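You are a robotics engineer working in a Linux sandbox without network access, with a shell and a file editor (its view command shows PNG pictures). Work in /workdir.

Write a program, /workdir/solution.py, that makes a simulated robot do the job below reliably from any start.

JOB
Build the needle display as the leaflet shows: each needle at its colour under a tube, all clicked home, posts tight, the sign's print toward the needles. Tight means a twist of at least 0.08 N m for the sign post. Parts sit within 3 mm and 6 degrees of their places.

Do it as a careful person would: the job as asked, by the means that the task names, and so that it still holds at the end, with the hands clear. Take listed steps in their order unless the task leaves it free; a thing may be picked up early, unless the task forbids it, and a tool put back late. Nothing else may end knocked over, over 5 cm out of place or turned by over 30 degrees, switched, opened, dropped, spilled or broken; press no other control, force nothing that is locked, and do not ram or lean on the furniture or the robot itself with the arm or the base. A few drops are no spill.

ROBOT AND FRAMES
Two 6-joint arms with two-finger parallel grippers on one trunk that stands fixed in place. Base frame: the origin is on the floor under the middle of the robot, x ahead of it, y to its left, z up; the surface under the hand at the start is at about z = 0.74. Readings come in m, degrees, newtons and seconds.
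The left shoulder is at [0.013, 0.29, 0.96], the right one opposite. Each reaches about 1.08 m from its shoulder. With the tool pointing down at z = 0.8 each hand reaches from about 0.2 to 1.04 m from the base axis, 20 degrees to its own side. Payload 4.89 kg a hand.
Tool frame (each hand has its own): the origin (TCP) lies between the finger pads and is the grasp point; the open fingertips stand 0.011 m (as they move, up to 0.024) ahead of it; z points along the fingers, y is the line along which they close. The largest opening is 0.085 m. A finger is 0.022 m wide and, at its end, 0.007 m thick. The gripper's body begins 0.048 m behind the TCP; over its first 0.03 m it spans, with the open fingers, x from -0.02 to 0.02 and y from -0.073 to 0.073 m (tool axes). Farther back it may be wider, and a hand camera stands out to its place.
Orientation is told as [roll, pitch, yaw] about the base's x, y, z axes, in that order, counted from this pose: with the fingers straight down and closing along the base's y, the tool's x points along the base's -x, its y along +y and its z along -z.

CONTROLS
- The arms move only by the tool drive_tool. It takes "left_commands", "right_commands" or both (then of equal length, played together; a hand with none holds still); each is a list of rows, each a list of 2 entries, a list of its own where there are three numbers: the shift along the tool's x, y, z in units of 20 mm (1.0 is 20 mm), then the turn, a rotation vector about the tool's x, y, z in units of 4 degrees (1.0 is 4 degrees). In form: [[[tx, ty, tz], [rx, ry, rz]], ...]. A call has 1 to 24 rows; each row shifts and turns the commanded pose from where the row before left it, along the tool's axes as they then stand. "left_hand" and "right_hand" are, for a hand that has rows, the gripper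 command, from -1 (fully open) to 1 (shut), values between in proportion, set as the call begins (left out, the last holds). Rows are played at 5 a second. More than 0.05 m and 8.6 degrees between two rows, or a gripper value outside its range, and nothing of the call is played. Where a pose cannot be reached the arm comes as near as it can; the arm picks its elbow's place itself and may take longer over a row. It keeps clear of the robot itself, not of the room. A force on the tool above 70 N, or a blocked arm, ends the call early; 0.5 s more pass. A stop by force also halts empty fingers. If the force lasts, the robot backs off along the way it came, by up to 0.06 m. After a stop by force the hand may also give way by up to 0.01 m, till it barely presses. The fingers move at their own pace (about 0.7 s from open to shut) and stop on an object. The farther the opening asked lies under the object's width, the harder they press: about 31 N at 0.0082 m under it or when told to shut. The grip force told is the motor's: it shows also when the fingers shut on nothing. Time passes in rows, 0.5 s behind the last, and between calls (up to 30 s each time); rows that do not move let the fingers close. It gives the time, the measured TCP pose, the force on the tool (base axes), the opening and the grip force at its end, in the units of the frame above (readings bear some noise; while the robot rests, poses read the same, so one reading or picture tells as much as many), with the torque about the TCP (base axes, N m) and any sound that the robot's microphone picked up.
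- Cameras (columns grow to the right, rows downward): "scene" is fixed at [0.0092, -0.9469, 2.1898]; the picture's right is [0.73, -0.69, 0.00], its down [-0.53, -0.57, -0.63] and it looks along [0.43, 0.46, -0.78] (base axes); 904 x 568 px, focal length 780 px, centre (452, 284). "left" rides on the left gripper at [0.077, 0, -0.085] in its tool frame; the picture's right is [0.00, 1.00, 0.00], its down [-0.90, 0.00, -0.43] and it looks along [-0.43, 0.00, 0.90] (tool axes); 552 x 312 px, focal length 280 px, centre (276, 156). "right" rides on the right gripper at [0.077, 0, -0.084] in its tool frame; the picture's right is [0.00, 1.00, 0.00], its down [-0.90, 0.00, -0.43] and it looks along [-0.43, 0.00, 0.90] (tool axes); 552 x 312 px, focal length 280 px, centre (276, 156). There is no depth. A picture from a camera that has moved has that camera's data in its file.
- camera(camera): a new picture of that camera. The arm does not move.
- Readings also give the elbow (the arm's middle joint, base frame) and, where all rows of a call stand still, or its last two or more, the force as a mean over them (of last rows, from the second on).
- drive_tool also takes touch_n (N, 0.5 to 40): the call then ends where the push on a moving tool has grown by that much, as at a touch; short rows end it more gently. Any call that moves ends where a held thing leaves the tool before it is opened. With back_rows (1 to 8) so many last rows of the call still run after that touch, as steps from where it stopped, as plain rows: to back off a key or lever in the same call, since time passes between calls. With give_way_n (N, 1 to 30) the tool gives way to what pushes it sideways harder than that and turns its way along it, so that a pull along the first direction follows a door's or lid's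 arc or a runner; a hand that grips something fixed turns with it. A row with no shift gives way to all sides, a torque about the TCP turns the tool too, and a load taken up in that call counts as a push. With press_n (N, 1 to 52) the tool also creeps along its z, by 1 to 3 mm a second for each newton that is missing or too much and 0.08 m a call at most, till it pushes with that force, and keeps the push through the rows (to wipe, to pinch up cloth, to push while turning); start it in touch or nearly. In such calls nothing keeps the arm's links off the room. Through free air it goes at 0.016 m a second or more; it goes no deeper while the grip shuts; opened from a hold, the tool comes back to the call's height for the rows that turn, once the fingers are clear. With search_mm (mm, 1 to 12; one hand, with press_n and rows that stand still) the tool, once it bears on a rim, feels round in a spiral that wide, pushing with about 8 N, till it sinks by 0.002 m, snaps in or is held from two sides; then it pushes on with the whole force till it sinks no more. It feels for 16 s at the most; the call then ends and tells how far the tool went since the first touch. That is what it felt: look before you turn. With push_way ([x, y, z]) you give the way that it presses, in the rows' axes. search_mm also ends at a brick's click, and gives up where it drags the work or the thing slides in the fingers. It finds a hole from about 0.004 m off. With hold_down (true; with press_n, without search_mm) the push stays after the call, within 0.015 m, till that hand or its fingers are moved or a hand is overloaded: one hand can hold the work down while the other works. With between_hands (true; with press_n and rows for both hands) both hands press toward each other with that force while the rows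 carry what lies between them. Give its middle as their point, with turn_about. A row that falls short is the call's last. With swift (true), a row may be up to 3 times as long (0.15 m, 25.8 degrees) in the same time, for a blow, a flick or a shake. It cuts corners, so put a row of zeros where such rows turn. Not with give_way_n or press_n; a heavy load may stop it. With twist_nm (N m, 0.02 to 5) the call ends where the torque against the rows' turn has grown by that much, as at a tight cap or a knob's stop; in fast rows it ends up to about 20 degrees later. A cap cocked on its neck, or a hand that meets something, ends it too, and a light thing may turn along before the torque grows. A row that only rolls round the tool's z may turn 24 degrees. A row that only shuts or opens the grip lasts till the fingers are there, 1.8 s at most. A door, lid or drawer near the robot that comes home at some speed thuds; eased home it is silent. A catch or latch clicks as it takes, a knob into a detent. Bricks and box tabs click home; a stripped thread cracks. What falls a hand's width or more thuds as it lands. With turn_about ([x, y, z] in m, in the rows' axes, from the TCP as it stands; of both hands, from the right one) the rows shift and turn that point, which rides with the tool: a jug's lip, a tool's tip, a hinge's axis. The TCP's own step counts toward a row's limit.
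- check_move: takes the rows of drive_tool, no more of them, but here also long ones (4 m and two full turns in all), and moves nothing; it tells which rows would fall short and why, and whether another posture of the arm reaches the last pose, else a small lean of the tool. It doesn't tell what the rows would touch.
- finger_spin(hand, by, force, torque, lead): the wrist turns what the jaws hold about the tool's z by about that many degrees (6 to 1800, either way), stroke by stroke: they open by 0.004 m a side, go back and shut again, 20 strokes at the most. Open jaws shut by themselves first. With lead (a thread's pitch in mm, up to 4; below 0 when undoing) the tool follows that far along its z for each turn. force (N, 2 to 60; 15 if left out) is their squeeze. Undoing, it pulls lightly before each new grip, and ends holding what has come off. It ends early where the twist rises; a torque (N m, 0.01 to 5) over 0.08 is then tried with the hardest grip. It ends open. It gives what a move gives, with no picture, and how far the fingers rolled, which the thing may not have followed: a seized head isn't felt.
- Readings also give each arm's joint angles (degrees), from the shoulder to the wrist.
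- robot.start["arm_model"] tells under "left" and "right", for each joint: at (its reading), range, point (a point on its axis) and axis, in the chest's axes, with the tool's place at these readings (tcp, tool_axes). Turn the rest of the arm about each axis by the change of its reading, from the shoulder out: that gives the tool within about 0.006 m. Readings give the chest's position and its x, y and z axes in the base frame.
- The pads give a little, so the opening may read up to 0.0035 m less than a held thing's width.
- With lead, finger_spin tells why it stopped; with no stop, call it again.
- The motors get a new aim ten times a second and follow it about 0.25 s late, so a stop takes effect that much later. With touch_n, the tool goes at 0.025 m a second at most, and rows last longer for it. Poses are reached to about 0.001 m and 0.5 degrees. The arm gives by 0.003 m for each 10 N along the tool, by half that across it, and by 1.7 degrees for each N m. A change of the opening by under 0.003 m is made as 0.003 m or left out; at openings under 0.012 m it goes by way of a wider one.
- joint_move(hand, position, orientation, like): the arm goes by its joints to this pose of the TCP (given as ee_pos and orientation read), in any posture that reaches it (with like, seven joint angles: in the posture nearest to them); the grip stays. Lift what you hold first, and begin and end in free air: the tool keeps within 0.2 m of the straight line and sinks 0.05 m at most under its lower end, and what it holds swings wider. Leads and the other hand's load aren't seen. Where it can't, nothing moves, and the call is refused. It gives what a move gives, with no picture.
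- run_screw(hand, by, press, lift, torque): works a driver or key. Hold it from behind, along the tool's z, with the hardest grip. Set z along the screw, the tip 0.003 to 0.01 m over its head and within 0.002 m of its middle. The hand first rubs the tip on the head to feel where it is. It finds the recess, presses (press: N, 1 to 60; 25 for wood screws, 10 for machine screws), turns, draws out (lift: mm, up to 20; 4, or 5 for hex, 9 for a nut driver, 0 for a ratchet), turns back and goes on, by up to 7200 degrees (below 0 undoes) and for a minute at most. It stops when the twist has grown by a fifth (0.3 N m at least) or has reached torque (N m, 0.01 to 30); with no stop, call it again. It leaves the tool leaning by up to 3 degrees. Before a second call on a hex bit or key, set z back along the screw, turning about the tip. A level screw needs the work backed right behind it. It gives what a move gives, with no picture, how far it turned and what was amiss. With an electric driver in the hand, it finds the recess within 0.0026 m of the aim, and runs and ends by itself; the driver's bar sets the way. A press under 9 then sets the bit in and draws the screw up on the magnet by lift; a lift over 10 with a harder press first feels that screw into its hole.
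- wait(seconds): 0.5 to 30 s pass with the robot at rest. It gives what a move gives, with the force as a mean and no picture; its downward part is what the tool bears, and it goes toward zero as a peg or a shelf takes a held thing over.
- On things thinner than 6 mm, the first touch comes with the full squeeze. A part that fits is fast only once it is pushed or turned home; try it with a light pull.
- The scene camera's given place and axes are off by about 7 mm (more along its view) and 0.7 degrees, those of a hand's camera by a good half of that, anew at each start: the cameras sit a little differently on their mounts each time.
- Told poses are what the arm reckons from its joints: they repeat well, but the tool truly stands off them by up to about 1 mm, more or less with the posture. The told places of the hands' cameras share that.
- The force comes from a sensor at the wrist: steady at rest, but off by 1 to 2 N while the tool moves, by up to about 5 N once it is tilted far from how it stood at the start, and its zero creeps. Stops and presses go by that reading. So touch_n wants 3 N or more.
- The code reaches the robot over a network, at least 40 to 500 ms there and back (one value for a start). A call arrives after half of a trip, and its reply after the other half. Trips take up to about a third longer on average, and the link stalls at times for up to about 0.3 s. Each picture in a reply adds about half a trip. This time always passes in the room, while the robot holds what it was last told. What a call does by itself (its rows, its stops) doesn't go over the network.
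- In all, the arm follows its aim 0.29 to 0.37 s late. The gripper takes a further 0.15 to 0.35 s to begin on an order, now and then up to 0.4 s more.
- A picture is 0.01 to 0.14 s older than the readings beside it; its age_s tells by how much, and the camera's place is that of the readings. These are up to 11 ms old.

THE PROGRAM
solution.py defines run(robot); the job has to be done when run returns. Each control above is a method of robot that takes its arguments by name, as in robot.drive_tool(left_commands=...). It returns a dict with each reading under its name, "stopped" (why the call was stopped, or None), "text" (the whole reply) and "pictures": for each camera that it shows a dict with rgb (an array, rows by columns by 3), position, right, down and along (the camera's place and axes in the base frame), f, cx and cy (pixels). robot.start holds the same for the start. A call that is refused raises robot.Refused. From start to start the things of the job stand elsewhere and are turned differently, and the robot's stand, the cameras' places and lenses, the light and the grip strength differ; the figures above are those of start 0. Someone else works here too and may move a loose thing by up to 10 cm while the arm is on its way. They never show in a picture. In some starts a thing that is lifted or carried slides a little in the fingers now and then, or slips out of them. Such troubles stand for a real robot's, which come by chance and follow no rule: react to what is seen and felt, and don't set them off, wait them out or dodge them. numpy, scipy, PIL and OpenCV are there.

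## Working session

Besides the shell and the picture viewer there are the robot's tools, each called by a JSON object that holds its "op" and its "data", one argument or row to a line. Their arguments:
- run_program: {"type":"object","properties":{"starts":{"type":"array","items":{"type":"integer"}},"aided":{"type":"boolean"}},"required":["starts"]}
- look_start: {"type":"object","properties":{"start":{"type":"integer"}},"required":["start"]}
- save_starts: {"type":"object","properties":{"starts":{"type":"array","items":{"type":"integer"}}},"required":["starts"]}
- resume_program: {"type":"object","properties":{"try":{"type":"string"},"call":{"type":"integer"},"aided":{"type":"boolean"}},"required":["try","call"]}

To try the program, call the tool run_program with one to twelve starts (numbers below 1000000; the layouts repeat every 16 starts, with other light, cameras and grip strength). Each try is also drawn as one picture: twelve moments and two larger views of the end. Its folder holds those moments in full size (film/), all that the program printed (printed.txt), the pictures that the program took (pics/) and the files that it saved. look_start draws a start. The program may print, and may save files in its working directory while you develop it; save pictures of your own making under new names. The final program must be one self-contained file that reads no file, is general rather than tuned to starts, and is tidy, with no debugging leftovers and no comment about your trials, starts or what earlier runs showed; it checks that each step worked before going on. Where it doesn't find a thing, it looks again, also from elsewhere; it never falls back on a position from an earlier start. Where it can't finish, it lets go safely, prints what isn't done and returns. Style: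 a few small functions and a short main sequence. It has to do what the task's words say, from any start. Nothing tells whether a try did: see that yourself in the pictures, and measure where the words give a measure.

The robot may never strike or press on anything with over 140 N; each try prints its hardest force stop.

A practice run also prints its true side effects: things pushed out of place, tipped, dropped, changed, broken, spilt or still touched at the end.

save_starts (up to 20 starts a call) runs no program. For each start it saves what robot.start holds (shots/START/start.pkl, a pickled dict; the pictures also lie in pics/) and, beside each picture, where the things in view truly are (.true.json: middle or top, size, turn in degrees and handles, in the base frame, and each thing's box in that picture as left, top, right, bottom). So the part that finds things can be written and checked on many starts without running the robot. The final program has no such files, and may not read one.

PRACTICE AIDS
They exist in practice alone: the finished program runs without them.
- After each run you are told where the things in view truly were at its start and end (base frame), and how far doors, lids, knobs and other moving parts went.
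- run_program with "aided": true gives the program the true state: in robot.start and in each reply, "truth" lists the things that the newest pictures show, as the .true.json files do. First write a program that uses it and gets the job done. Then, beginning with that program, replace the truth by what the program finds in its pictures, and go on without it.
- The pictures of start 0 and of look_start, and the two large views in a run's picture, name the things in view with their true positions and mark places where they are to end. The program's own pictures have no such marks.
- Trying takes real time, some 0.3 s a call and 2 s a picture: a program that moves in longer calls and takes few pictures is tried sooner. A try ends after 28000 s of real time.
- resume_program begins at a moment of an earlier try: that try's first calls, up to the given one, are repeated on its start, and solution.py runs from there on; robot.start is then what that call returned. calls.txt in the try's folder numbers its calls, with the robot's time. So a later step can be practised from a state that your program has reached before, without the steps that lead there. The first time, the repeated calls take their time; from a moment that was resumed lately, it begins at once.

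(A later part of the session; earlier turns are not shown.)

```bash
cd /workdir; cat src/c_shapes.py src/d_view.py src/e_base.py
```

```text
# ---------------------------------------------------------------- shapes

def rim(bottom, top, *half):
    """Points along a prism's edges, each with its stretch of edge and the normals of its two faces."""
    if len(half) == 1:
        angles = np.linspace(0, 2 * np.pi, 16, endpoint=False)
        ring = 1.01 * half[0] * np.stack([np.cos(angles), np.sin(angles), 0 * angles], 1)
    else:
        ring = np.array([[1, -1, 0], [1, 1, 0], [-1, 1, 0], [-1, -1, 0]]) * [*half, 0]
    faces, rows = unit(np.cross(np.roll(ring, -1, 0) - ring, UP)), []
    spacing = max(0.005, max(half) / 20)
    for corner, following, face, before in zip(ring, np.roll(ring, -1, 0), faces, np.roll(faces, 1, 0)):
        for a, b, other in ((corner + bottom * UP, corner + top * UP, before),
                            (corner + bottom * UP, following + bottom * UP, -UP),
                            (corner + top * UP, following + top * UP, UP)):
            count = int(np.ceil(np.linalg.norm(b - a) / spacing))
            rows += [[a + (b - a) * (i + 0.5) / count, (b - a) / count, face, other] for i in range(count)]
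    return np.array(rows).transpose(1, 0, 2)


class Shape:
    """Prisms stacked along z, each (paint, bottom, top, radius) or (paint, bottom, top, half x, half y).

    The first is the one that is easiest to see; its middle is the shape's anchor.
    """

    def __init__(self, *pieces):
        self.pieces = pieces
        self.paint, bottom, top, *half = pieces[0]
        self.anchor, self.half_length, self.radius = (bottom + top) / 2, (top - bottom) / 2, min(half)
        self.length = max(top for _, _, top, *_ in pieces)
        rims = [(paint, rim(*size)) for paint, *size in pieces]
        self.rims = [(paint, edges[:, self.distance(1.001 * edges[0]) > -1e-5]) for paint, edges in rims]
        self.points = np.concatenate([edges[0] for _, edges in self.rims])

    def distance(self, points):
        """How far points, given in the shape's frame, are from it; negative inside."""
        nearest = np.inf
        for _, bottom, top, *half in self.pieces:
            flat = np.hypot(points[..., :1], points[..., 1:2]) if len(half) == 1 else np.abs(points[..., :2])
            gaps = np.concatenate([flat - half, np.abs(points[..., 2:] - (bottom + top) / 2) - (top - bottom) / 2], -1)
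            nearest = np.minimum(nearest, np.linalg.norm(np.maximum(gaps, 0), axis=-1) + np.minimum(gaps.max(-1), 0))
        return nearest


COLOURS = ['white', 'pink', 'yellow', 'green', 'blue', 'purple', 'orange']
SHAPES = {colour: Shape((colour, 0, 0.023, 0.006), ('shaft', 0.026, 0.054, 0.0014)) for colour in COLOURS}
SHAPES['tube'] = Shape(('red', 0.0655, 0.075, 0.0122), ('glass', 0, 0.0655, 0.011))
SHAPES['post'] = Shape(('steel', 0.01, 0.104, 0.008), (None, 0, 0.12, 0.003))
SHAPES['lying post'] = Shape(('sheen', 0.01, 0.104, 0.008), (None, 0, 0.12, 0.003))
SHAPES['sign'] = Shape(('red', 0, 0.034, 0.01, 0.172))
SHAPES['rack'] = Shape(('board', 0, 0.012, 0.09, 0.05))
SHAPES['post board'] = Shape(('board', 0, 0.012, 0.055, 0.025))
SHAPES['studs'] = Shape((None, 0, 0.019, 0.078, 0.038))
SHAPES['peg'] = Shape((None, 0, 0.006, 0.002))
SHAPES['leaflet'] = Shape((None, 0, 0.3, 0.02, 0.215))
LEAST_SCORE = {'board': 0.25, 'tube': 0.36, 'post': 0.42, 'lying post': 0.19, 'sign': 0.42,
               **dict.fromkeys(COLOURS, 0.2)}


class Thing:
    """Something on the table; a needle's kind is its colour."""

    def __init__(self, kind, pose, shape=None, score=0.0):
        self.kind, self.pose, self.score = kind, pose, score
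        self.look = 'lying post' if kind == 'post' and not self.standing else kind
        self.shape = shape or SHAPES[self.look]

    @property
    def anchor(self):
        return apply(self.pose, self.shape.anchor * UP)

    @property
    def standing(self):
        return self.pose[2, 2] > (0.8 if self.kind == 'sign' else 0.95)

    @property
    def rolls(self):
        return not self.standing and self.kind != 'sign'

    @property
    def on_table(self):
        return self.outline[:, 2].max() < TABLE + 2 * self.shape.radius + 0.003

    @property
    def spins(self):
        """The turns about its own z that make no difference to its seat."""
        return [0] if self.kind == 'sign' else range(0, 360, 15)

    @property
    def outline(self):
        return apply(self.pose, self.shape.points)

    @property
    def clarity(self):
        """How clearly it was seen; over 1 it counts as found."""
        return self.score / LEAST_SCORE[self.look]

    def distance(self, points):
        return self.shape.distance((points - self.pose[:3, 3]) @ self.pose[:3, :3])


def tip_reach(opening):
    """How far the fingertips stand ahead of the TCP."""
    return np.sqrt(0.057 ** 2 - (opening / 2 - 0.005) ** 2) - 0.034


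def finger_points(opening):
    """Points on the surface of the finger on the tool's +y side."""
    profile = np.array([[0, -0.038], [0, 0], [0.007, 0], [0.0135, -0.006], [0.0135, -0.028], [0.03, -0.047]])
    profile = profile + [opening / 2, tip_reach(opening)]
    return np.array([[x, *(a + (b - a) * t)] for a, b in zip(profile, profile[1:])
                     for t in np.linspace(0, 1, int(np.linalg.norm(b - a) / 0.006) + 2)[1:]
                     for x in np.linspace(-0.011, 0.011, 4)])


def hand_spheres(opening):
    """Spheres (x, y, z, radius) in the tool's frame that together cover the gripper and its camera."""
    knuckle = [opening / 2 + 0.021, tip_reach(opening) - 0.055]
    side = [[*point, 0] for point in finger_points(opening)]
    side += [[x, y, z, 0.012] for y, z in np.linspace(knuckle, [0.058, -0.075], 5) for x in (-0.007, 0.007)]
    side += [[0, 0.025, -0.072, 0.024]]
    middle = [[0, 0, -0.072, 0.024], [0.081, 0, -0.1, 0.024], [0.05, 0, -0.11, 0.02],
              [-0.043, 0, -0.095, 0.024], [-0.043, 0, -0.115, 0.024]]
    middle += [[0, 0, z, 0.044] for z in np.arange(-0.11, -0.26, -0.03)]
    return np.concatenate([side, np.array(side) * [1, -1, 1, 1], middle])


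# ---------------------------------------------------------------- pictures

# A tint is (red - green, blue - green, lightness) in logarithms, counted from the table's grey.
PAINTS = {'pink': (0.52, 0.25), 'yellow': (0.17, -1.3), 'green': (-0.86, -0.53), 'blue': (-0.69, 0.61),
          'purple': (0.49, 0.82), 'orange': (0.67, -0.82), 'red': (1.1, 0.08), 'board': (-0.24, 0.36),
          'glass': (-0.09, 0.035), 'steel': (-0.02, 0.07, -0.3), 'white': (0.03, 0, 0.38)}
SHEEN = (0.01, 0.06, -0.01)     # of a lying post, with the lightness counted at 7 in 100


def likeness(tints, tint):
    """About 1 for this tint, 0 for the table, and less for what differs even more."""
    tint = np.float32(tint)
    return 1 - np.log2(1 + np.linalg.norm(tints[..., :len(tint)] - tint, axis=-1) / np.linalg.norm(tint))


def median(image, size):
    """An image with values of about -3 to 1, without the details of under half this size."""
    levels = np.uint8(np.nan_to_num(60 * image + 190).clip(0, 255))
    return (cv2.medianBlur(levels, size) - np.float32(190)) / 60 + 0 * image


def paint_map(tints, paint):
    """A paint's likeness all over a picture. A needle's shaft shows as a thin line, dark or bright."""
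    if paint == 'shaft':
        return np.minimum(2 * np.abs(tints[..., 2] - median(tints[..., 2], 15)), 1)
    if paint == 'sheen':
        return (3 * median(likeness(tints * [1, 1, 0.07], SHEEN), 7) - 0.3).clip(0, 1)
    return likeness(tints, PAINTS[paint])


class View:
    """A picture with its camera's geometry, corrected by what the arm has learnt about its camera."""

    def __init__(self, picture, arm):
        self.rgb = picture['rgb'].astype(np.float32)
        if arm.grey is None:
            pixels = self.rgb.reshape(-1, 3)
            arm.grey = np.median(pixels[np.argsort(pixels.sum(1))[len(pixels) * 6 // 10:-len(pixels) // 8]], 0)
        self.rgb /= arm.grey
        red, green, blue = np.log(cv2.GaussianBlur(self.rgb, (0, 0), 0.7) + 0.04).transpose(2, 0, 1)
        self.tint = np.stack([red - green, blue - green, (red + green + blue) / 3], -1)
        table = (np.abs(self.tint) < [0.06, 0.06, 0.4]).all(-1)
        self.tint -= np.median(self.tint[table], 0) if table.mean() > 0.1 else 0
        self.focal, self.middle = picture['f'], np.array([picture['cx'], picture['cy']])
        self.told = shift(picture['position'])
        self.told[:3, :3] = Rotation.from_matrix(
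            np.stack([picture['right'], picture['down'], picture['along']], 1)).as_matrix()
        self.correct(arm.camera_error)
        finger = np.concatenate([finger_points(arm.opening), [[0.02, 0.07, -0.055], [0.02, 0.01, -0.055]]])
        for side in (1, -1):
            self.hide(apply(arm.pose, finger * [1, side, 1]), 10)

    def hide(self, points, border):
        """Blanks the part of the picture that these points span."""
        outline, hidden = cv2.convexHull(np.int32(self.pixels(points))), np.zeros(self.rgb.shape[:2], np.uint8)
        cv2.polylines(cv2.fillPoly(hidden, [outline], 1), [outline], True, 1, border)
        self.tint[hidden > 0], self.maps = np.nan, {}

    def correct(self, error):
        self.pose = self.told @ shift(error[:3]) @ spin(error[3:])
        self.eye = self.pose[:3, 3]

    def pixels(self, points):
        local = (np.asarray(points) - self.eye) @ self.pose[:3, :3]
        return local[..., :2] / np.maximum(local[..., 2:], 1e-3) * self.focal + self.middle

    def at_height(self, pixels, z):
        rays = (np.asarray(pixels, float) - self.middle) / self.focal @ self.pose[:3, :2].T + self.pose[:3, 2]
        return self.eye + rays * (z - self.eye[2]) / np.minimum(rays[..., 2:], -1e-3)

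    def sample(self, image, points):
        """The image's values where these points show; nan outside it."""
        pixels = self.pixels(points)
        return ndimage.map_coordinates(image, [pixels[..., 1], pixels[..., 0]], order=1, cval=np.nan)

    def shows(self, points):
        return np.isfinite(self.sample(self.tint[..., 0], np.atleast_2d(points)))

    def likeness(self, paint):
        if paint not in self.maps:
            self.maps = dict(list(self.maps.items())[-2:])
            self.maps[paint] = paint_map(self.tint, paint)
        return self.maps[paint]


def contrast(view, paint, edges, poses, inside, outside):
    """For each pose, the summed contrast across a prism's outline, and the length of outline in view."""
    points, stretch, face, other = edges
    eyes = np.einsum('nji,nj->ni', poses[:, :3, :3], view.eye - poses[:, :3, 3])
    facing = [(points * normal).sum(1) - eyes @ normal.T for normal in (face, other)]
    pose, edge = np.nonzero(facing[0] * facing[1] < 0)
    rays = points[edge] - eyes[pose]
    outward, pixel = np.cross(stretch[edge], rays), np.linalg.norm(rays, axis=1, keepdims=True) / view.focal
    length = np.linalg.norm(outward, axis=1) / pixel[:, 0] ** 2 / view.focal
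    outward = unit(outward * np.sign((outward * (face + other)[edge]).sum(1, keepdims=True)))
    steps = np.array([-np.maximum(inside, 1.4 * pixel), np.maximum(outside, 1.4 * pixel)]) * outward
    inner, outer = view.sample(view.likeness(paint),
                               (poses[pose, :3, :3] @ (rays + steps)[..., None])[..., 0] + view.eye)
    value = np.tanh(2 * (inner - outer))
    seen = np.isfinite(value)
    return [np.bincount(pose[seen], w[seen], len(poses)) for w in (value * length, length)]


def scores(shape, poses, views, slack=0.0):
    """How well the shape shows in the views within slack of each of these poses: 0 not at all, 1 perfectly."""
    poses, parts = np.asarray(poses), []
    for (paint, edges), (_, _, _, *half) in zip(shape.rims, shape.pieces):
        if paint:
            total, length = sum((contrast(view, paint, edges, poses, min(slack, *half), slack) for view in views),
                                np.zeros((2, len(poses))))
            parts.append(total / (length + 20))
    sunk = TABLE - 0.0015 - (poses[:, 2, :3] @ shape.points.T).min(1) - poses[:, 2, 3]
    return np.mean(parts, 0) - 30 * sunk.clip(0)


def refine(thing, views, spread, rounds=14):
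    """Fits a thing's pose to the views, searching about spread (x, y, z, three turns) far; gives its score."""
    random, scatter = np.random.default_rng(0), np.eye(6)
    for level in range(rounds):
        steps = random.multivariate_normal(np.zeros(6), scatter, 16)
        steps = np.concatenate([steps, -steps])
        fits = scores(thing.shape, nudged(thing, steps * spread), views, 1.5 * spread[0] * 0.8 ** level)
        best = steps[np.argsort(fits)[-7:]]
        thing.pose = nudged(thing, best.mean(0, keepdims=True) * spread)[0]
        scatter = 0.55 * scatter + 0.35 * best.T @ best / len(best)
    thing.score = scores(thing.shape, [thing.pose], views)[0]
    return thing.score


def nudged(thing, steps):
    """The thing's poses after small shifts, and turns about its anchor."""
    poses, turns = np.tile(thing.pose, (len(steps), 1, 1)), Rotation.from_rotvec(steps[:, 3:], True).as_matrix()
    poses[:, :3, :3] = turns @ thing.pose[:3, :3]
    poses[:, :3, 3] = thing.anchor + steps[:, :3] + turns @ (thing.pose[:3, 3] - thing.anchor)
    return poses


def gap_to(things, points):
    return np.min([np.full(points.shape[:-1], np.inf)] + [thing.distance(points) for thing in things], 0)


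def spots(views, paint, radius, decoys):
    """The places where several views show a patch of this paint that is not on a decoy, the clearest first."""
    patches, found = [], []
    for view in views:
        size = 0.6 * radius * view.focal / (view.eye[2] - TABLE)
        image = np.nan_to_num(view.likeness(paint)).clip(-0.5, 1)
        patch = cv2.GaussianBlur(image, (0, 0), size) - cv2.GaussianBlur(image, (0, 0), 2.5 * size)
        patches.append(patch + 0 * view.tint[..., 0])
    for view, patch in zip(views, patches):
        peaks = np.argwhere((patch > 0.06) & (patch == ndimage.maximum_filter(np.nan_to_num(patch), 7)))
        peaks = peaks[np.argsort(-patch[tuple(peaks.T)])]
        rays = view.at_height(peaks[:, None, ::-1], TABLE + np.arange(0.004, 0.25, 0.002)[:, None])
        rays = rays[gap_to(decoys, rays).min(1) > 0.002][:40, :48]
        values = np.array([other.sample(image, rays) for other, image in zip(views, patches)])
        strengths = (np.nansum(values, 0) - np.nan_to_num(values).max(0)) / np.isfinite(values).sum(0).clip(2)
        found += [(strength.max(), ray[strength.argmax()]) for strength, ray in zip(strengths, rays)]
    places = np.zeros((0, 3))
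    for strength, point in sorted(found, key=lambda spot: -spot[0]):
        if strength > 0.03 and np.all(np.linalg.norm(places - point, axis=1) > 1.3 * radius):
            places = np.vstack([places, point])
    return places


# ---------------------------------------------------------------- the base

# The base's frame lies on its top, in the middle of the row of labels; x points to the collars.
BASE_TOP = TABLE + 0.025
LABELS = {colour: np.array([0.0, 0.042 * (3 - i), 0.0]) for i, colour in enumerate(COLOURS)}
LABEL_HALF = np.array([0.017, 0.007])
LABEL_CORNERS = grid((-0.008, 0.008), (-0.018, 0.018), [0])
COLLAR_X, HOLE_X, HOLE_Y = 0.023, 0.0645, 0.158
SHAPES['base'] = Shape((None, -0.025, 0, 0.046, 0.175))
SHAPES['collar'] = Shape((None, 0, 0.007, 0.0098), (None, 0.007, 0.016, 0.0021))
COLLARS = {colour: shift(LABELS[colour] + [COLLAR_X, 0, 0]) for colour in COLOURS}

# The kind and the pose on the base of each part, in the order in which they go on.
SEATS = {**{colour + ' needle': (colour, COLLARS[colour] @ shift(0, 0, 0.007)) for colour in COLOURS[::-1]},
         **{colour + ' tube': ('tube', COLLARS[colour]) for colour in COLOURS},
         'left post': ('post', shift(HOLE_X, HOLE_Y, -0.006)), 'right post': ('post', shift(HOLE_X, -HOLE_Y, -0.006)),
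         'sign': ('sign', shift(HOLE_X, 0, 0.094))}


def label_middle(view, middle, angle, colour):
    """The pixel of a label's middle, from the places of its four edges."""
    axes = turn('z', angle)[:3, :2].T
    channel, steps = view.rgb[..., colour.argmax()], np.linspace(0.003, -0.003, 25)
    for k in (0, 1):
        edges = []
        for sign in (1, -1):
            points = (middle + sign * (LABEL_HALF[k] + steps)[:, None, None] * axes[k]
                      + np.linspace(-0.75, 0.75, 21)[:, None] * LABEL_HALF[1 - k] * axes[1 - k])
            profile = view.sample(channel, points).mean(1)
            profile -= (colour.max() + profile[:4].mean()) / 2
            i = np.argmax(profile > 0)
            if i == 0:
                return None
            edges.append(np.interp(0, profile[i - 1:i + 1], steps[i - 1:i + 1]))
        middle = middle + axes[k] * (edges[0] - edges[1]) / 2
    return view.pixels(middle)


def label_candidates(view):
    """The colours and middle pixels of all patches that have a label's size."""
    vivid, found = 2 * view.rgb.max(2) - view.rgb.min(2), []
    for level in (1.15, 0.95, 0.75, 1.35, 0.6):
        for outline in cv2.findContours(np.uint8(vivid > level), cv2.RETR_LIST, cv2.CHAIN_APPROX_NONE)[0]:
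            if len(outline) < 30:
                continue
            flat = np.float32(view.at_height(outline[:, 0], BASE_TOP)[:, :2] * 1000)
            (x, y), (long, short), angle = cv2.minAreaRect(flat)
            if long < short:
                long, short, angle = short, long, angle + 90
            if 30 < long < 38 and 11 < short < 17 and cv2.contourArea(flat) > 0.78 * long * short:
                inside = cv2.fillPoly(np.zeros(vivid.shape, np.uint8), [outline], 1) > 0
                tint = np.median(view.tint[inside], 0)[:2]
                if np.isnan(tint).any():
                    continue
                colour = max(COLOURS, key=lambda name: 0.15 if name == 'white' else tint @ unit(PAINTS[name]))
                pixel = label_middle(view, np.array([x / 1000, y / 1000, BASE_TOP]), angle,
                                     np.median(view.rgb[inside], 0))
                if pixel is not None and all(np.linalg.norm(pixel - other) > 5 for _, other in found):
                    found.append((colour, pixel))
    return found


def rough_base(view, labels):
    """The base's frame from two or more labels of one view."""
    names = sorted(labels, key=COLOURS.index)
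    places = view.at_height([labels[name] for name in names], BASE_TOP)
    x, y, _ = places[0] - places[-1]
    heading = turn('z', np.degrees(np.arctan2(-x, y)))
    return shift(np.mean(places - apply(heading, [LABELS[name] for name in names]), 0)) @ heading


def labels_in_place(view, candidates, base, within):
    return {colour: pixel for colour, pixel in candidates
            if np.linalg.norm(view.at_height(pixel, BASE_TOP) - apply(base, LABELS[colour])) < within}


def find_labels(view):
    """The pixels of the base's labels by colour: the largest set of candidates that fits the row."""
    candidates, best = label_candidates(view), {}
    for pair in map(dict, itertools.combinations(candidates, 2)):
        if len(pair) == 2:
            best = max(best, labels_in_place(view, candidates, rough_base(view, pair), 0.008), key=len)
    return best if len(best) > 2 else {}


def calibrate(views):
    """The camera's mounting error and the base's frame that explain the labels in all views."""
    sightings = [(view, labels) for view, labels in ((v, find_labels(v)) for v in views) if labels]
    if len(sightings) < 3:
        raise Trouble('the labels on the base are not in view')
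    rough = rough_base(*max(sightings, key=lambda s: len(s[1])))

    def misfit(x):
        base, errors = rough @ shift(x[6:9]) @ spin(x[9] * UP), [x[:3] / 0.04, x[3:6] / 0.08, x[8:9] / 0.004]
        for view, labels in sightings:
            view.correct(x[:6])
            errors += [view.pixels(apply(base, LABELS[name])) - pixel for name, pixel in labels.items()]
        return np.concatenate(errors)

    fit = least_squares(misfit, np.zeros(10), x_scale=0.01, loss='soft_l1', f_scale=0.4)
    if np.abs(fit.fun).mean() > 0.4:
        raise Trouble('the views of the base do not agree')
    return fit.x[:6], rough @ shift(fit.x[6:9]) @ spin(fit.x[9] * UP)
```

```bash
cd /workdir; cat src/f_find.py src/g_bench.py
```

```text
# ---------------------------------------------------------------- finding the things

CELL = 0.0025
GRID = np.stack([*np.mgrid[0.45:1.2:CELL, -0.8:0.8:CELL], np.full((300, 640), TABLE + 0.012)], -1)
AIMS = np.array([turn('yz', [90, yaw]) for yaw in range(0, 360, 5)])


def best_views(views, point, count=4):
    near = sorted((view for view in views if view.shows(point)), key=lambda view: np.linalg.norm(view.eye - point))
    return near[:count]


def foot_heights(kind):
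    """The heights at which a needle, tube or post can stand: on the table, on the base and on its board."""
    return np.array([TABLE, BASE_TOP, TABLE + (0.005 if kind == 'post' else 0.012)])


def levelled(rod, views):
    """A lying rod fitted as if it lay level on the nearest surface."""
    heights = np.array([TABLE, TABLE + 0.012, BASE_TOP]) + rod.shape.radius
    anchor = [*rod.anchor[:2], heights[np.abs(heights - rod.anchor[2] + 0.001).argmin()]]
    level = Thing(rod.kind, along(anchor, rod.pose[:3, 2] * [1, 1, 0]) @ shift(-rod.shape.anchor * UP))
    refine(level, views, [0.001, 0.001, 0, 0, 0, 1.5], 8)
    return level


def thread_first(post, views):
    """Turns a lying post end for end if its darker stub, which is the thread, is not at its foot."""
    stubs = post.anchor + np.outer([-1, 1], np.linspace(0.049, 0.056, 8))[..., None] * post.pose[:3, 2]
    votes = [max(0, 0.6 - abs(unit(view.eye - post.anchor) @ post.pose[:3, 2]))
             * np.diff(view.sample(view.tint[..., 2], stubs).mean(1)) for view in views]
    if np.nansum(votes) < 0:
        post.pose = along(2 * post.anchor - post.pose[:3, 3], -post.pose[:3, 2])


def slide(thing, views, axis, reach, slack):
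    """Moves a thing along one of its axes to where it fits the views best."""
    poses = [thing.pose @ shift(step * np.eye(3)[axis]) for step in np.arange(-reach, reach + 1e-6, slack)]
    fits = scores(thing.shape, poses, views, slack)
    thing.pose, thing.score = poses[fits.argmax()], fits.max()


def fit_rod(rod, views):
    """Fits the pose of a needle, tube or post; one that stands keeps its height."""
    refine(rod, views, [0.002, 0.002, 0, 0, 0, 0] if rod.standing else [0.002] * 3 + [5] * 3)
    if not rod.standing:
        level = levelled(rod, views)
        if near(level.pose, rod.pose, 0.008, 4.5) or rod.kind != 'tube' and level.score > 0.75 * rod.score:
            rod.pose, rod.score = level.pose, level.score
    if rod.kind == 'post' and rod.on_table:
        thread_first(rod, views)
    rod.pose = along(rod.pose[:3, 3], rod.pose[:3, 2])
    return rod


def guesses_at(kind, spot, views):
    """The likeliest ways for a needle, tube or post to stand or lie with its anchor near a spot."""
    shape, views = Thing(kind, AIMS[0]).shape, best_views(views, spot, 3)
    guesses = [along([*spot[:2], height], UP) for height in foot_heights(kind)
               if abs(height + shape.anchor - spot[2]) < shape.half_length + 0.006]
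    if spot[2] < TABLE + 0.055:
        aims = shift(spot) @ AIMS @ shift(-shape.anchor * UP)
        fits = scores(shape, aims, views, 0.004)
        peaks = np.flatnonzero(fits == ndimage.maximum_filter(fits, 9, mode='wrap'))
        guesses += list(aims[peaks[np.argsort(-fits[peaks])[:2]]])
    rods = [Thing(kind, pose) for pose in guesses]
    for rod in rods:
        slide(rod, views, 2, 0 if rod.standing else shape.half_length, 0.003)
    return rods


def guesses_on(kind, board, views):
    """The likeliest places for a needle, tube or post to stand on a board."""
    shape, views, rods = SHAPES[kind], best_views(views, board.anchor), []
    feet = GRID[board.distance(GRID - 0.006 * UP) < -0.005] * [1, 1, 0] + foot_heights(kind)[-1] * UP
    alike = sum(np.nan_to_num(view.sample(view.likeness(shape.paint), feet + shape.anchor * UP)) for view in views)
    poses = np.array([shift(foot) for foot in feet[np.argsort(-alike)[:200]]])
    for fit, pose in sorted(zip(scores(shape, poses, views, 0.003), poses), key=lambda guess: -guess[0]):
        if all(np.linalg.norm(rod.pose - pose) > 0.02 for rod in rods):
            rods.append(Thing(kind, pose, score=fit))
    return rods


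def right_colour(rod, views):
    tints = [[view.sample(view.tint[..., k], rod.anchor[None])[0] for k in range(2)]
             for view in best_views(views, rod.anchor)]
    tint = np.median(tints or [[0, 0]], 0)
    return rod.kind == min(COLOURS + ['red', 'board'], key=lambda name: np.linalg.norm(tint - PAINTS[name][:2]))


def aimed_anew(rod, views):
    """A level rod with its anchor in the same place, that points where the views suggest."""
    aims = shift(rod.anchor) @ AIMS @ shift(-rod.shape.anchor * UP)
    return fit_rod(Thing(rod.kind, aims[scores(rod.shape, aims, views, 0.002).argmax()]), views)


def plausible(rod, others):
    """Whether a rod rests on something, and runs into nothing."""
    others = [thing for thing in others if thing.kind != 'leaflet']
    spine = apply(rod.pose, np.linspace(0.01, rod.shape.length - 0.005, 12)[:, None] * UP)
    return (min(gap_to(others, rod.outline).min(), rod.outline[:, 2].min() - TABLE) < 0.005
            and gap_to([thing for thing in others if thing.kind != 'studs'], spine).min() > 0.25 * rod.shape.radius)


def rank(rod):
    """Sorts the likeliest first; few false finds stand upright on a board."""
    return -rod.score * (1.5 if rod.standing and rod.kind != 'tube' and rod.pose[2, 3] > TABLE + 0.002 else 1)


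def find_rods(views, kind, count, others):
    """Up to so many things of a kind that the views show, and that don't run into the others."""
    shape, found = Thing(kind, AIMS[0]).shape, []
    places = spots(views, shape.paint, shape.radius, [thing for thing in others if thing.kind in ('leaflet', 'sign')])
    places = places[gap_to([thing for thing in others if thing.kind != 'studs'], places) > 0.003]
    guesses = [rod for spot in places[:2 * count + 8] for rod in guesses_at(kind, spot, views)]
    guesses += [rod for board in others if board.kind == 'board' for rod in guesses_on(kind, board, views)]
    rods = [fit_rod(rod, best_views(views, rod.anchor))
            for rod in sorted(guesses, key=rank)[:3 * count + 4] if rod.clarity > 0.33]
    if kind in COLOURS:
        rods = [rod for rod in rods if right_colour(rod, views)]
        rods += [aimed_anew(rod, best_views(views, rod.anchor)) for rod in rods if not rod.standing]
    for rod in sorted(rods, key=rank):
        if rod.clarity > 1 and plausible(rod, others + found):
            found.append(rod)
    return found[:count]


def find_on_seats(views, kind, seats):
    """Parts of a kind that stand loose on these seats."""
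    rods = [Thing(kind, seat) for seat in seats]
    for rod in rods:
        slide(rod, best_views(views, rod.anchor), 2, 0 if kind == 'post' else 0.008, 0.001)
    return [rod for rod in rods if rod.clarity > 0.5 and fit_rod(rod, best_views(views, rod.anchor)).clarity > 1]


def from_above(views):
    """The mean tint that the views show at each place of the table; nan where fewer than two show it."""
    total, count = np.zeros(GRID.shape), np.zeros(GRID.shape)
    for view in views:
        near = np.linalg.norm(GRID - view.eye, axis=-1) < 0.55
        tint = np.stack([view.sample(view.tint[..., k], GRID[near]) for k in range(3)], -1)
        total[near] += np.nan_to_num(tint)
        count[near] += np.isfinite(tint)
    return total / np.where(count < 2, np.nan, count)


def patches(plan, paint, least_area):
    """The places that make up each large patch of a paint in the view from above."""
    labels, count = ndimage.label(ndimage.binary_opening(paint_map(plan, paint) > 0.4))
    found = [GRID[labels == k + 1] for k in range(count)]
    return [np.float32(places[:, :2]) for places in found if len(places) * CELL ** 2 > least_area]


def find_boards(plan, views):
    """The racks, with their studs, and the small board that holds the posts."""
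    boards = []
    for places in patches(plan, 'board', 0.003):
        middle, size, angle = cv2.minAreaRect(places)
        pose = shift(*middle, TABLE) @ turn('z', angle + 90 * (size[0] < size[1]))
        board = Thing('board', pose, SHAPES['rack' if min(size) > 0.075 else 'post board'])
        nearest = best_views(views, board.anchor)
        slide(board, nearest, 0, 0.04, 0.004)
        if refine(board, nearest, [0.002, 0.002, 0, 0, 0, 1]) > LEAST_SCORE['board']:
            boards += [board, Thing('studs', board.pose)] if board.shape is SHAPES['rack'] else [board]
    return boards


def fit_sign(sign, views, released):
    """Fits the sign's pose; the print tells its front, and it can't have changed ends since it left a hand."""
    free = abs(sign.pose[2, 1]) > 1e-6
    for scale in (1, 0.5, 0.2):
        refine(sign, views, scale * np.array([0.003, 0.003, 0.003 * free, 3 * free, 3 * free, 0.8 + 2 * free]))
        slide(sign, views, 1, scale * 0.05, scale * 0.002)
    if lettering(sign, 1, views) > lettering(sign, -1, views):
        sign.pose = sign.pose @ turn('z', 180)
    if sign.pose[:3, 1] @ released.get('sign', sign.pose)[:3, 1] < 0:
        sign.pose = sign.pose @ shift(sign.shape.length * UP) @ turn('x', 180)
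    return sign


def level_signs(plan):
    """Guesses for a sign on the table, on its edge or on its face."""
    stances = np.eye(4), shift(-0.017, 0, 0.01) @ turn('y', 90)
    for places, stance in itertools.product(patches(plan, 'red', 0.003), stances):
        dx, dy, x, y = cv2.fitLine(places, cv2.DIST_L1, 0, 1e-5, 1e-4)[:, 0]
        yield Thing('sign', shift(x, y, TABLE) @ turn('z', np.degrees(np.arctan2(-dx, dy))) @ stance)


def propped_signs(views):
    """Guesses for a sign that rests on other things: where the planes through two pictures of it meet."""
    sightings, signs = [], []
    for view in views:
        labels = ndimage.label(ndimage.binary_opening(view.likeness('red') > 0.4, iterations=2))[0]
        pixels = np.argwhere(labels == np.bincount(labels[labels > 0], minlength=2).argmax())[:, ::-1]
        if 2000 < len(pixels) < 40000:
            rays = np.linalg.svd(unit(view.at_height(pixels, TABLE) - view.eye), full_matrices=False)[2]
            sightings.append((view.eye, rays[0], rays[2]))
    for (eye, ray, normal), (other_eye, _, other_normal) in itertools.combinations(sightings, 2):
        point = eye + ray * ((other_eye - eye) @ other_normal) / (ray @ other_normal)
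        axis = np.cross(normal, other_normal)
        for roll in (0, -90) if np.linalg.norm(axis) > 0.2 and TABLE < point[2] < TABLE + 0.17 else ():
            signs.append(Thing('sign', along(point, axis) @ turn('yx', [roll, 90]) @ shift(0, 0, -0.017)))
            slide(signs[-1], best_views(views, point), 1, 0.15, 0.008)
    return sorted(signs, key=rank)[:4]


def find_sign(plan, views, released):
    """The sign, as a list of one or none."""
    guesses = [(1, sign) for sign in level_signs(plan)] + [(0.85, sign) for sign in propped_signs(views)]
    clarity, sign = best((trust * fit_sign(sign, best_views(views, sign.anchor, 6), released).clarity, sign)
                         for trust, sign in guesses)
    return [sign] if clarity > 1 else []


def lettering(sign, side, views):
    """How much the lightness changes along a face of the sign: over 0 for print, under 0 for none, 0 if unseen."""
    points = apply(sign.pose, grid([0.01 * side], np.arange(-0.1, 0.1, 0.004), (0.014, 0.017, 0.02)))
    steps = np.abs([np.diff(view.sample(view.tint[..., 2], points).reshape(-1, 3).T) for view in views
                    if side * unit(view.eye - sign.anchor) @ sign.pose[:3, 0] > 0.25])
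    return np.nanmedian(steps) - 0.075 if np.isfinite(steps).sum() > 40 else 0


def find_leaflet(plan):
    """The leaflet, from its lower edge: the longest straight step from grey to white."""
    paper, best = (plan[..., 2] + 3 * plan[..., 0]).clip(-0.1), (0,)
    paper = np.float32(np.where(plan[..., 2] > -0.3, paper, np.nan))
    for yaw in range(-40, 41):
        matrix = cv2.getRotationMatrix2D((320, 220), -yaw, 1)
        turned = cv2.warpAffine(paper, matrix, paper.shape[::-1], borderValue=np.nan)
        step = np.nan_to_num(np.roll(turned, -3, 0) - np.roll(turned, 3, 0)).clip(-0.2, 0.2)
        edge = cv2.blur(step, (int(0.42 / CELL), 1), borderType=cv2.BORDER_CONSTANT)
        row, column = np.unravel_index(edge.argmax(), edge.shape)
        best = max(best, (edge.max(), yaw, *cv2.invertAffineTransform(matrix) @ [column, row, 1]))
    _, yaw, column, row = best
    foot = shift(*GRID[0, 0, :2] + CELL * np.array([row, column]), TABLE) @ turn('z', yaw)
    return Thing('leaflet', foot @ turn('y', 18) @ shift(0.02, 0, 0))


# ---------------------------------------------------------------- moving among the things

PARK = shift(0.42, -0.62, 1.05) @ DOWN      # of the right arm
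DETOURS = sorted(itertools.product((0, 3, 6, 10, 15, 22), (0, 15, 35)), key=sum)


class Bench:
    """The two arms and what is known about the things on the table."""

    def __init__(self, robot):
        self.released = {}
        self.arms = [Arm(robot, side, self.released) for side in ('left', 'right')]
        self.base = None
        self.bare = None            # the places where the table is seen to be bare
        self.fixtures, self.pegs, self.loose = [], [], []
        self.tried = []             # the tool poses of the grasps so far
        self.fitted, self.tight = {}, set()     # the seats that are filled, and the posts that are screwed in

    def things(self, but=None):
        parts = [('base', shift(0.036, 0, 0)), *(('collar', seat) for seat in COLLARS.values()), *self.fitted.values()]
        built = [] if self.base is None else [Thing(kind, self.base @ seat) for kind, seat in parts]
        among_studs = not but or but.kind == 'tube' and not but.standing
        return [thing for thing in built + self.fixtures + self.pegs + self.loose
                if thing is not but and (among_studs or thing.kind != 'studs')]

    def lacking(self, names=SEATS):
        return [name for name in names if name not in self.fitted]

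    def doubt(self, tool):
        """What speaks against a grasp that was tried before."""
        return 0.003 * sum(np.linalg.norm(tool[:3, 3] - tried[:3, 3]) < 0.006
                           and np.abs(np.diag(tool.T @ tried)[:3]).min() > 0.965 for tried in self.tried)

    def other(self, arm):
        return self.arms[arm is self.arms[0]]

    def arms_for(self, point):
        """Both arms, the nearer one first."""
        return self.arms if point[1] > 0 else self.arms[::-1]


def room(arm, postures, opening, things, held=None):
    """The least gap between the things and an arm, with what it holds, over these postures."""
    if any(angles is None for angles in postures):
        return -np.inf
    hand, spheres = hand_spheres(opening), []
    if held:
        hand = np.vstack([hand, np.pad(apply(held.pose, held.shape.points), [(0, 0), (0, 1)])])
    for tool, links in map(arm.skeleton, postures):
        links = np.vstack([np.linspace(*links[:2], 6), links[2:]])
        spheres += [np.c_[apply(tool, hand[:, :3]), hand[:, 3]], np.c_[links, np.full(len(links), 0.062)]]
    spheres = np.concatenate(spheres)
    return (np.minimum(spheres[:, 2] - TABLE, gap_to(things, spheres[:, :3])) - spheres[:, 3]).min()


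def route(arm, goal, opening, things):
    """Tool poses that lead to a goal by the joints, with the arm raised and folded as far as the things ask."""
    start, end = arm.angles, arm.joints(goal, 5)
    need = room(arm, [start, end], opening, things, arm.held)
    for lift, fold in DETOURS if end is not None else []:
        detour = np.array([0, -lift - fold / 2, fold, fold / 2 - lift, 0, 0])
        count = int(((np.abs(end - start) + 3 * np.abs(detour)) / [2.5, 2.5, 4, 6, 6, 6]).max()) + 2
        t = np.linspace(0, np.pi, count + 1)[1:, None]
        way = (start + (end - start) * (1 - np.cos(t)) / 2 + detour * np.sin(t)).clip(JOINT_LOW - 5, JOINT_HIGH + 5)
        if room(arm, way, opening, things, arm.held) > min(0.02, need - 0.2 * abs(need)):
            poses = [arm.skeleton(angles)[0] for angles in way]
            return [pose for a, b in zip([arm.pose] + poses, poses) for pose in line(a, b, 0.042, 7.5)]
    return None


def go(bench, arm, goal, opening=None):
    """Takes an arm through free air to a pose; tells if there was a way."""
    way = route(arm, goal, opening or arm.opening, bench.things())
    if way and arm.drive(way, opening):
        raise Trouble('the arm was stopped on its way')
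    return bool(way)


def park(bench, arm):
    place = arm.mirror @ PARK @ arm.mirror
    if not near(arm.pose, place, 0.03, 10) and not go(bench, arm, place):
        raise Trouble('the %s arm finds no way back' % arm.side)


def travel(bench, arm, goal, opening=None):
    park(bench, bench.other(arm))
    if not go(bench, arm, goal, opening):
        raise Trouble('the %s arm finds no free way' % arm.side)


def gaze(point, distance, heading, lean):
    """The tool pose from which the hand's camera sees a point clear of the fingers."""
    ray = apply(turn('y', -18), distance * UP)
    return shift(point) @ turn('yz', [-lean, heading]) @ DOWN @ shift(-ray - [0.077, 0, -0.085])


def look_at(bench, arm, point, distance, heading=0, lean=5):
    """A view of a point from about this distance, heading and lean, or from as near to them as the arm gets."""
    park(bench, bench.other(arm))
    changes = itertools.product((0, 0.04, 0.08, 0.14), (0, 20, -20, 45, -45, 90, -90), (0, 10, 20, 30, -15))
    for farther, aside, flatter in sorted(changes, key=lambda c: 400 * c[0] + abs(c[1]) + abs(c[2])):
        pose = gaze(point, distance + farther, heading + aside, lean + flatter)
        if room(arm, [arm.joints(pose)], arm.opening, bench.things(), arm.held) > 0.025 and go(bench, arm, pose):
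            return arm.look()
    raise Trouble('there is no way to look at a place')


# ---------------------------------------------------------------- looking round

def sweep(bench, arm, heading):
    """Views of an arm's half of the table, with the camera turned to this heading."""
    arm.grip(FULL_OPENING)
    side, ahead = 1 if arm.side == 'left' else -1, np.cos(np.radians(heading))
    rows = [(0.64, 5, 1), (0.78, 5, -1), (0.92, 20, 1)]
    return [look_at(bench, arm, [x + 0.04 * (1 - ahead), side * y, TABLE], 0.31, side * heading, lean * ahead)
            for x, lean, order in rows for y in (0.48, 0.26, 0.04)[::order]]


def best_base(views):
    view, labels = max(((view, find_labels(view)) for view in views), key=lambda sighting: len(sighting[1]))
    if len(labels) < 3:
        raise Trouble('the labels on the base are not in view')
    return rough_base(view, labels)


def learn_camera(bench, arm, views):
    """Finds out how the hand's camera sits, from these views and more of the base's labels."""
    point = apply(best_base(views), [0, 0.06 if arm.side == 'left' else -0.06, 0])
    views += [look_at(bench, arm, point, 0.22, heading, lean) for heading, lean in ((-90, 0), (0, 25), (90, 0))]
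    arm.camera_error = calibrate(views)[0]
    for view in views:
        view.correct(arm.camera_error)


def blank(views, outlines):
    """Takes what is accounted for out of the views, so that it isn't taken for something else."""
    for view, outline in itertools.product(views, outlines):
        view.hide(outline, 3)


def find_parts(bench, views, plan, kind):
    """The loose parts of a kind, on the table or standing on their seats."""
    seats = [bench.base @ SEATS[name][1] for name in bench.lacking() if SEATS[name][0] == kind]
    if not seats:
        return []
    if kind == 'sign':
        return find_sign(plan, views, bench.released)
    if kind in COLOURS:
        blank(views, [apply(bench.base, LABELS[kind] + LABEL_CORNERS)])
    found = find_on_seats(views, kind, seats)
    found += find_rods(views, kind, len(seats), bench.things() + found)
    if kind == 'post':
        found = [post for post in found if post.standing]
        blank(views, [post.outline for post in found])
        found += find_rods(views, kind, len(seats), bench.things() + found)
    return sorted(found, key=rank)[:len(seats)]


def survey(bench, headings):
    """Looks over the whole table and finds all things on it anew."""
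    views = []
    for arm in bench.arms[::-1]:
        seen = [view for heading in headings for view in sweep(bench, arm, heading)]
        if not arm.camera_error.any():
            learn_camera(bench, arm, seen)
        views += seen
    plan = from_above(views)
    bench.base, bench.bare = best_base(views), (np.abs(plan) < [0.08, 0.08, 0.35]).all(-1)
    uncovered = {colour for view in views for colour in find_labels(view)}
    blank(views, [apply(bench.base, LABELS[colour] + LABEL_CORNERS) for colour in uncovered]
          + [Thing(kind, bench.base @ seat).outline for kind, seat in bench.fitted.values()])
    bench.fixtures, bench.loose = (bench.fixtures[:1] or [find_leaflet(plan)]) + find_boards(plan, views), []
    for kind in ['sign', 'tube', 'post'] + COLOURS[::-1]:
        bench.loose += find_parts(bench, views, plan, kind)
```

```bash
cd /workdir; cat src/h_pick.py
```

```text
# ---------------------------------------------------------------- planning a move

ROOMY, TIGHT = 0.008, -0.002
WIDE, NARROW = 0.009, 0.006     # the play with which the fingers come down on a part, and leave it
EASY_POSTURE = np.array([0, 30, 75, 105, 90, 0])

# How a part is handled: the height of the fingertips on it when it stands and when it lies, the height
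# from which the hand comes straight down, and the heights and widths at which it can be held just to shift it.
Handling = collections.namedtuple('Handling', 'standing lying rise holds')
HANDLING = {'tube': Handling(0.053, 0.042, 0.075, [(0.033, 0.022), (0.012, 0.022), (0.054, 0.022)]),
            'post': Handling(0.08, 0.04, 0.055, [(0.057, 0.016), (0.025, 0.016), (0.09, 0.016)]),
            'sign': Handling(0.02, None, 0.035, []),
            **dict.fromkeys(COLOURS, Handling(0.008, 0.0155, 0.06, [(0.013, 0.012), (0.006, 0.012)]))}

# A grasp is the tool's pose in the part's frame; the goal is where the action is to leave the part.
Grasp = collections.namedtuple('Grasp', 'pose width')
Plan = collections.namedtuple('Plan', 'merit action arm part grasp goal')


def best(options):
    return max(options, key=lambda option: option[0], default=(-np.inf, None))


def grasp_on(width, height, lean, depth, corner=0, flip=0):
    """A grasp with the fingertips' middle, or a corner, at this height and that deep beyond a part's axis."""
    return Grasp(shift(depth, 0, height) @ turn('y', -lean) @ DOWN
                 @ shift(0.011 * corner, 0, -tip_reach(width)) @ turn('z', flip), width)


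def spun(grasp, angle):
    return grasp._replace(pose=turn('z', angle) @ grasp.pose)


def seating_grasps(part):
    """The grasps from which a part can go straight to its seat."""
    handling, radius = HANDLING[part.kind], part.shape.radius
    width = 2 * radius
    if part.kind == 'sign':
        return [spun(grasp_on(width, handling.standing, lean, 0.005, 0, flip), side) for side in (90, -90)
                for lean, flip in ((10, 0), (25, 0), (10, 180), (25, 180), (35, 180), (45, 180)) if part.standing]
    if part.standing:
        return [grasp_on(width, handling.standing, lean, 0.003) for lean in (15, 25, 35, 45)]
    return [grasp_on(width, handling.lying, lean, radius - 0.0024, 1) for lean in (45, 38, 52)
            if part.on_table or part.kind == 'tube']


def sign_grasps(roll):
    """The off-centre grasps from above on a sign that has rolled so far about its length."""
    width, height = (0.034, -0.003) if abs(roll) == 90 else (0.02, 0.003)
    return [Grasp(shift(0, -offset * side, SHAPES['sign'].anchor) @ turn('zy', [90 * side, roll])
                  @ grasp_on(width, height, lean, 0, 0, flip).pose, width)
            for offset, side, lean, flip in grid((0.06, 0.12), (1, -1), (0, 20, 35), (0, 180))]


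def carrying_grasps(part):
    """The grasps from above by which a part can be set down elsewhere as it is, each with how insecure it is."""
    if part.kind == 'sign':
        yield from ((grasp, 10 * abs(grasp.pose[1, 3])) for grasp in sign_grasps(0))
        return
    radius = HANDLING[part.kind].holds[0][1] / 2
    stances = [*grid([90], (0, 0.7, -0.7, 1.15, -1.15)), (65, 1), (115, -1), (45, 1), (135, -1)]
    bites = [(radius - 0.003, 0), (0.004, 0), *grid([0.0035], (20, -20)), *grid([0.0016], (10, -10, 35, -35))]
    for (height, width), (lean, corner), (depth, roll), flip in itertools.product(
            HANDLING[part.kind].holds, stances, bites, (0, 180)):
        risk = (depth < 0.002) + (abs(roll) > 30) + (abs(corner) > 1) + (abs(lean - 90) > 30)
        yield spun(grasp_on(width, height, lean, depth, corner, flip), roll), risk
    if part.kind != 'post':
        length = part.shape.length
        for side, flip in itertools.product((0, 0.6, -0.6), (90, -90)):
            ends = grasp_on(length, length / 2, 90, min(0.005, radius - 0.0025))
            yield Grasp(ends.pose @ turn('z', flip) @ shift(0.011 * side, 0, 0), length), 2 * (part.kind != 'tube')


def access(arm, part_pose, kind, grasp, play, things):
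    """How good a grasp is to come straight down to: the room on the way, less a little for an awkward posture."""
    pose, opening = part_pose @ grasp.pose, grasp.width + play
    angles = arm.joints(pose)
    gap = room(arm, [angles], opening, things)
    if gap < TIGHT:
        return -np.inf
    way = [arm.joints(backed(pose, z)) for z in np.linspace(0.006, HANDLING[kind].rise + 0.004, 5)]
    gap = min(ROOMY, gap + 0.006 * (gap > 0.0005), room(arm, way, opening, things))
    return gap - 6e-6 * np.abs(angles - EASY_POSTURE).sum() if gap > TIGHT else -np.inf


def direct_plans(bench, arm, parts, seat):
    """The ways for an arm to take one of these parts straight to the seat."""
    seat, goals = bench.base @ seat, {}
    for part in parts:
        things = bench.things(part)
        for k, grasp in enumerate(seating_grasps(part)):
            merit, angle = best((access(arm, part.pose, part.kind, spun(grasp, angle), WIDE, things), angle)
                                for angle in (part.spins if part.standing else [0]))
            if merit == -np.inf:
                continue
            if (part.standing, k) not in goals:
                goals[part.standing, k] = best((access(arm, seat, part.kind, spun(grasp, end), NARROW, things), end)
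                                               for end in part.spins)
            goal_merit, end = goals[part.standing, k]
            yield Plan(np.dot(sorted([merit, goal_merit]), [0.9, 0.1]), insert, arm, part, spun(grasp, angle),
                       inverse(bench.base) @ seat @ turn('z', end - angle))


def inland(area, points):
    """How deep these points lie within an area of the table."""
    cells = (points - GRID[0, 0])[..., :2] / CELL
    return ndimage.map_coordinates(ndimage.distance_transform_edt(area) * CELL, np.moveaxis(cells, -1, 0), order=0)


def resting_places(bench, arm, kind, standing):
    """Poses on bare table in which a part has room all round, and can be taken from to its seat."""
    bare, things, shape = ndimage.binary_closing(bench.bare, iterations=2), bench.things(), SHAPES[kind]
    table, points = ndimage.binary_fill_holes(bare), GRID[::8, ::8].reshape(-1, 3)
    points = points[inland(bare, points) > 0.035]
    cost = (np.linalg.norm(apply(arm.mirror, points) - [0.74, -0.25, TABLE], axis=1)
            - 12 * np.minimum(gap_to(things, points), 0.075) - 12 * np.minimum(inland(table, points), 0.12))
    stance = np.eye(4) if standing else shift(-shape.length / 2, 0, shape.radius) @ turn('y', 90)
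    poses = np.array([shift(x, y, TABLE) @ turn('z', yaw) @ stance
                      for x, y, _ in points[np.argsort(cost)[:24:4]] for yaw in range(0, 360, 30)])
    outlines = np.array([apply(pose, shape.points) for pose in poses])
    free = (gap_to(things, outlines).min(1) > 0.008) & (inland(table, outlines).min(1) > 0.015)
    return [pose for pose in poses[free]
            if access(arm, pose, kind, seating_grasps(Thing(kind, pose))[0], WIDE, things) > 0.005][:24]


def detour_plans(bench, arm, parts, _):
    """The ways for an arm to set one of these parts down where it is easier to take."""
    parts = [part for part in parts if part.standing == (part.kind == 'sign')]
    ways = [(access(arm, part.pose, part.kind, grasp, WIDE, things) - 0.001 * risk
             - bench.doubt(part.pose @ grasp.pose), part, grasp)
            for part in parts for things in [bench.things(part)] for grasp, risk in carrying_grasps(part)]
    ways = sorted((way for way in ways if way[0] > -np.inf), key=lambda way: -way[0])[:6]
    places = resting_places(bench, arm, parts[0].kind, parts[0].standing) if ways else []
    for merit, part, grasp in ways:
        goal_merit, goal = best((access(arm, pose, part.kind, grasp, NARROW, bench.things(part)), pose)
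                                for pose in places)
        yield Plan(min(merit, goal_merit) - 0.003, lay_down, arm, part, grasp, goal)


def righting_plans(bench, arm, parts, _):
    """The ways for an arm to take a fallen sign, and hold its top edge out to the other arm."""
    for sign, roll in itertools.product([part for part in parts if part.kind == 'sign'], (90, -90, 180, -180)):
        goal = shift(0.6, 0, 1.0) @ turn('zyz', [180 * (roll > 0), abs(roll) / 2, 90 * arm.mirror[1, 1]])
        for grasp in sign_grasps(roll) if (sign.pose @ turn('y', roll))[2, 2] > 0.8 else []:
            if arm.joints(goal @ grasp.pose) is not None:
                merit = access(arm, sign.pose, 'sign', grasp, WIDE, bench.things(sign)) - 0.01 * abs(grasp.pose[1, 3])
                yield Plan(merit, hand_over, arm, sign, grasp, goal)


def choose(bench, names):
    """The best next move towards filling one of these seats, and that seat's name."""
    firsts = {SEATS[name][0]: name for name in names[::-1]}
    options = []
    for name in sorted(firsts.values(), key=names.index):
        kind, seat = SEATS[name]
        parts = [part for part in bench.loose if part.kind == kind]
        arms = bench.arms_for(parts[0].anchor) if parts else []
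        for family, arm in itertools.product((direct_plans, detour_plans, righting_plans), arms):
            options += [(plan.merit - bench.doubt(plan.part.pose @ plan.grasp.pose), plan, name)
                        for plan in family(bench, arm, parts, seat) if plan.merit > -np.inf]
            if best(options)[0] > 0.002:
                return best(options)[1:]
    if not options:
        raise Trouble('no part for the %s is to be seen, or to be got at' % names[0])
    return best(options)[1:]
```

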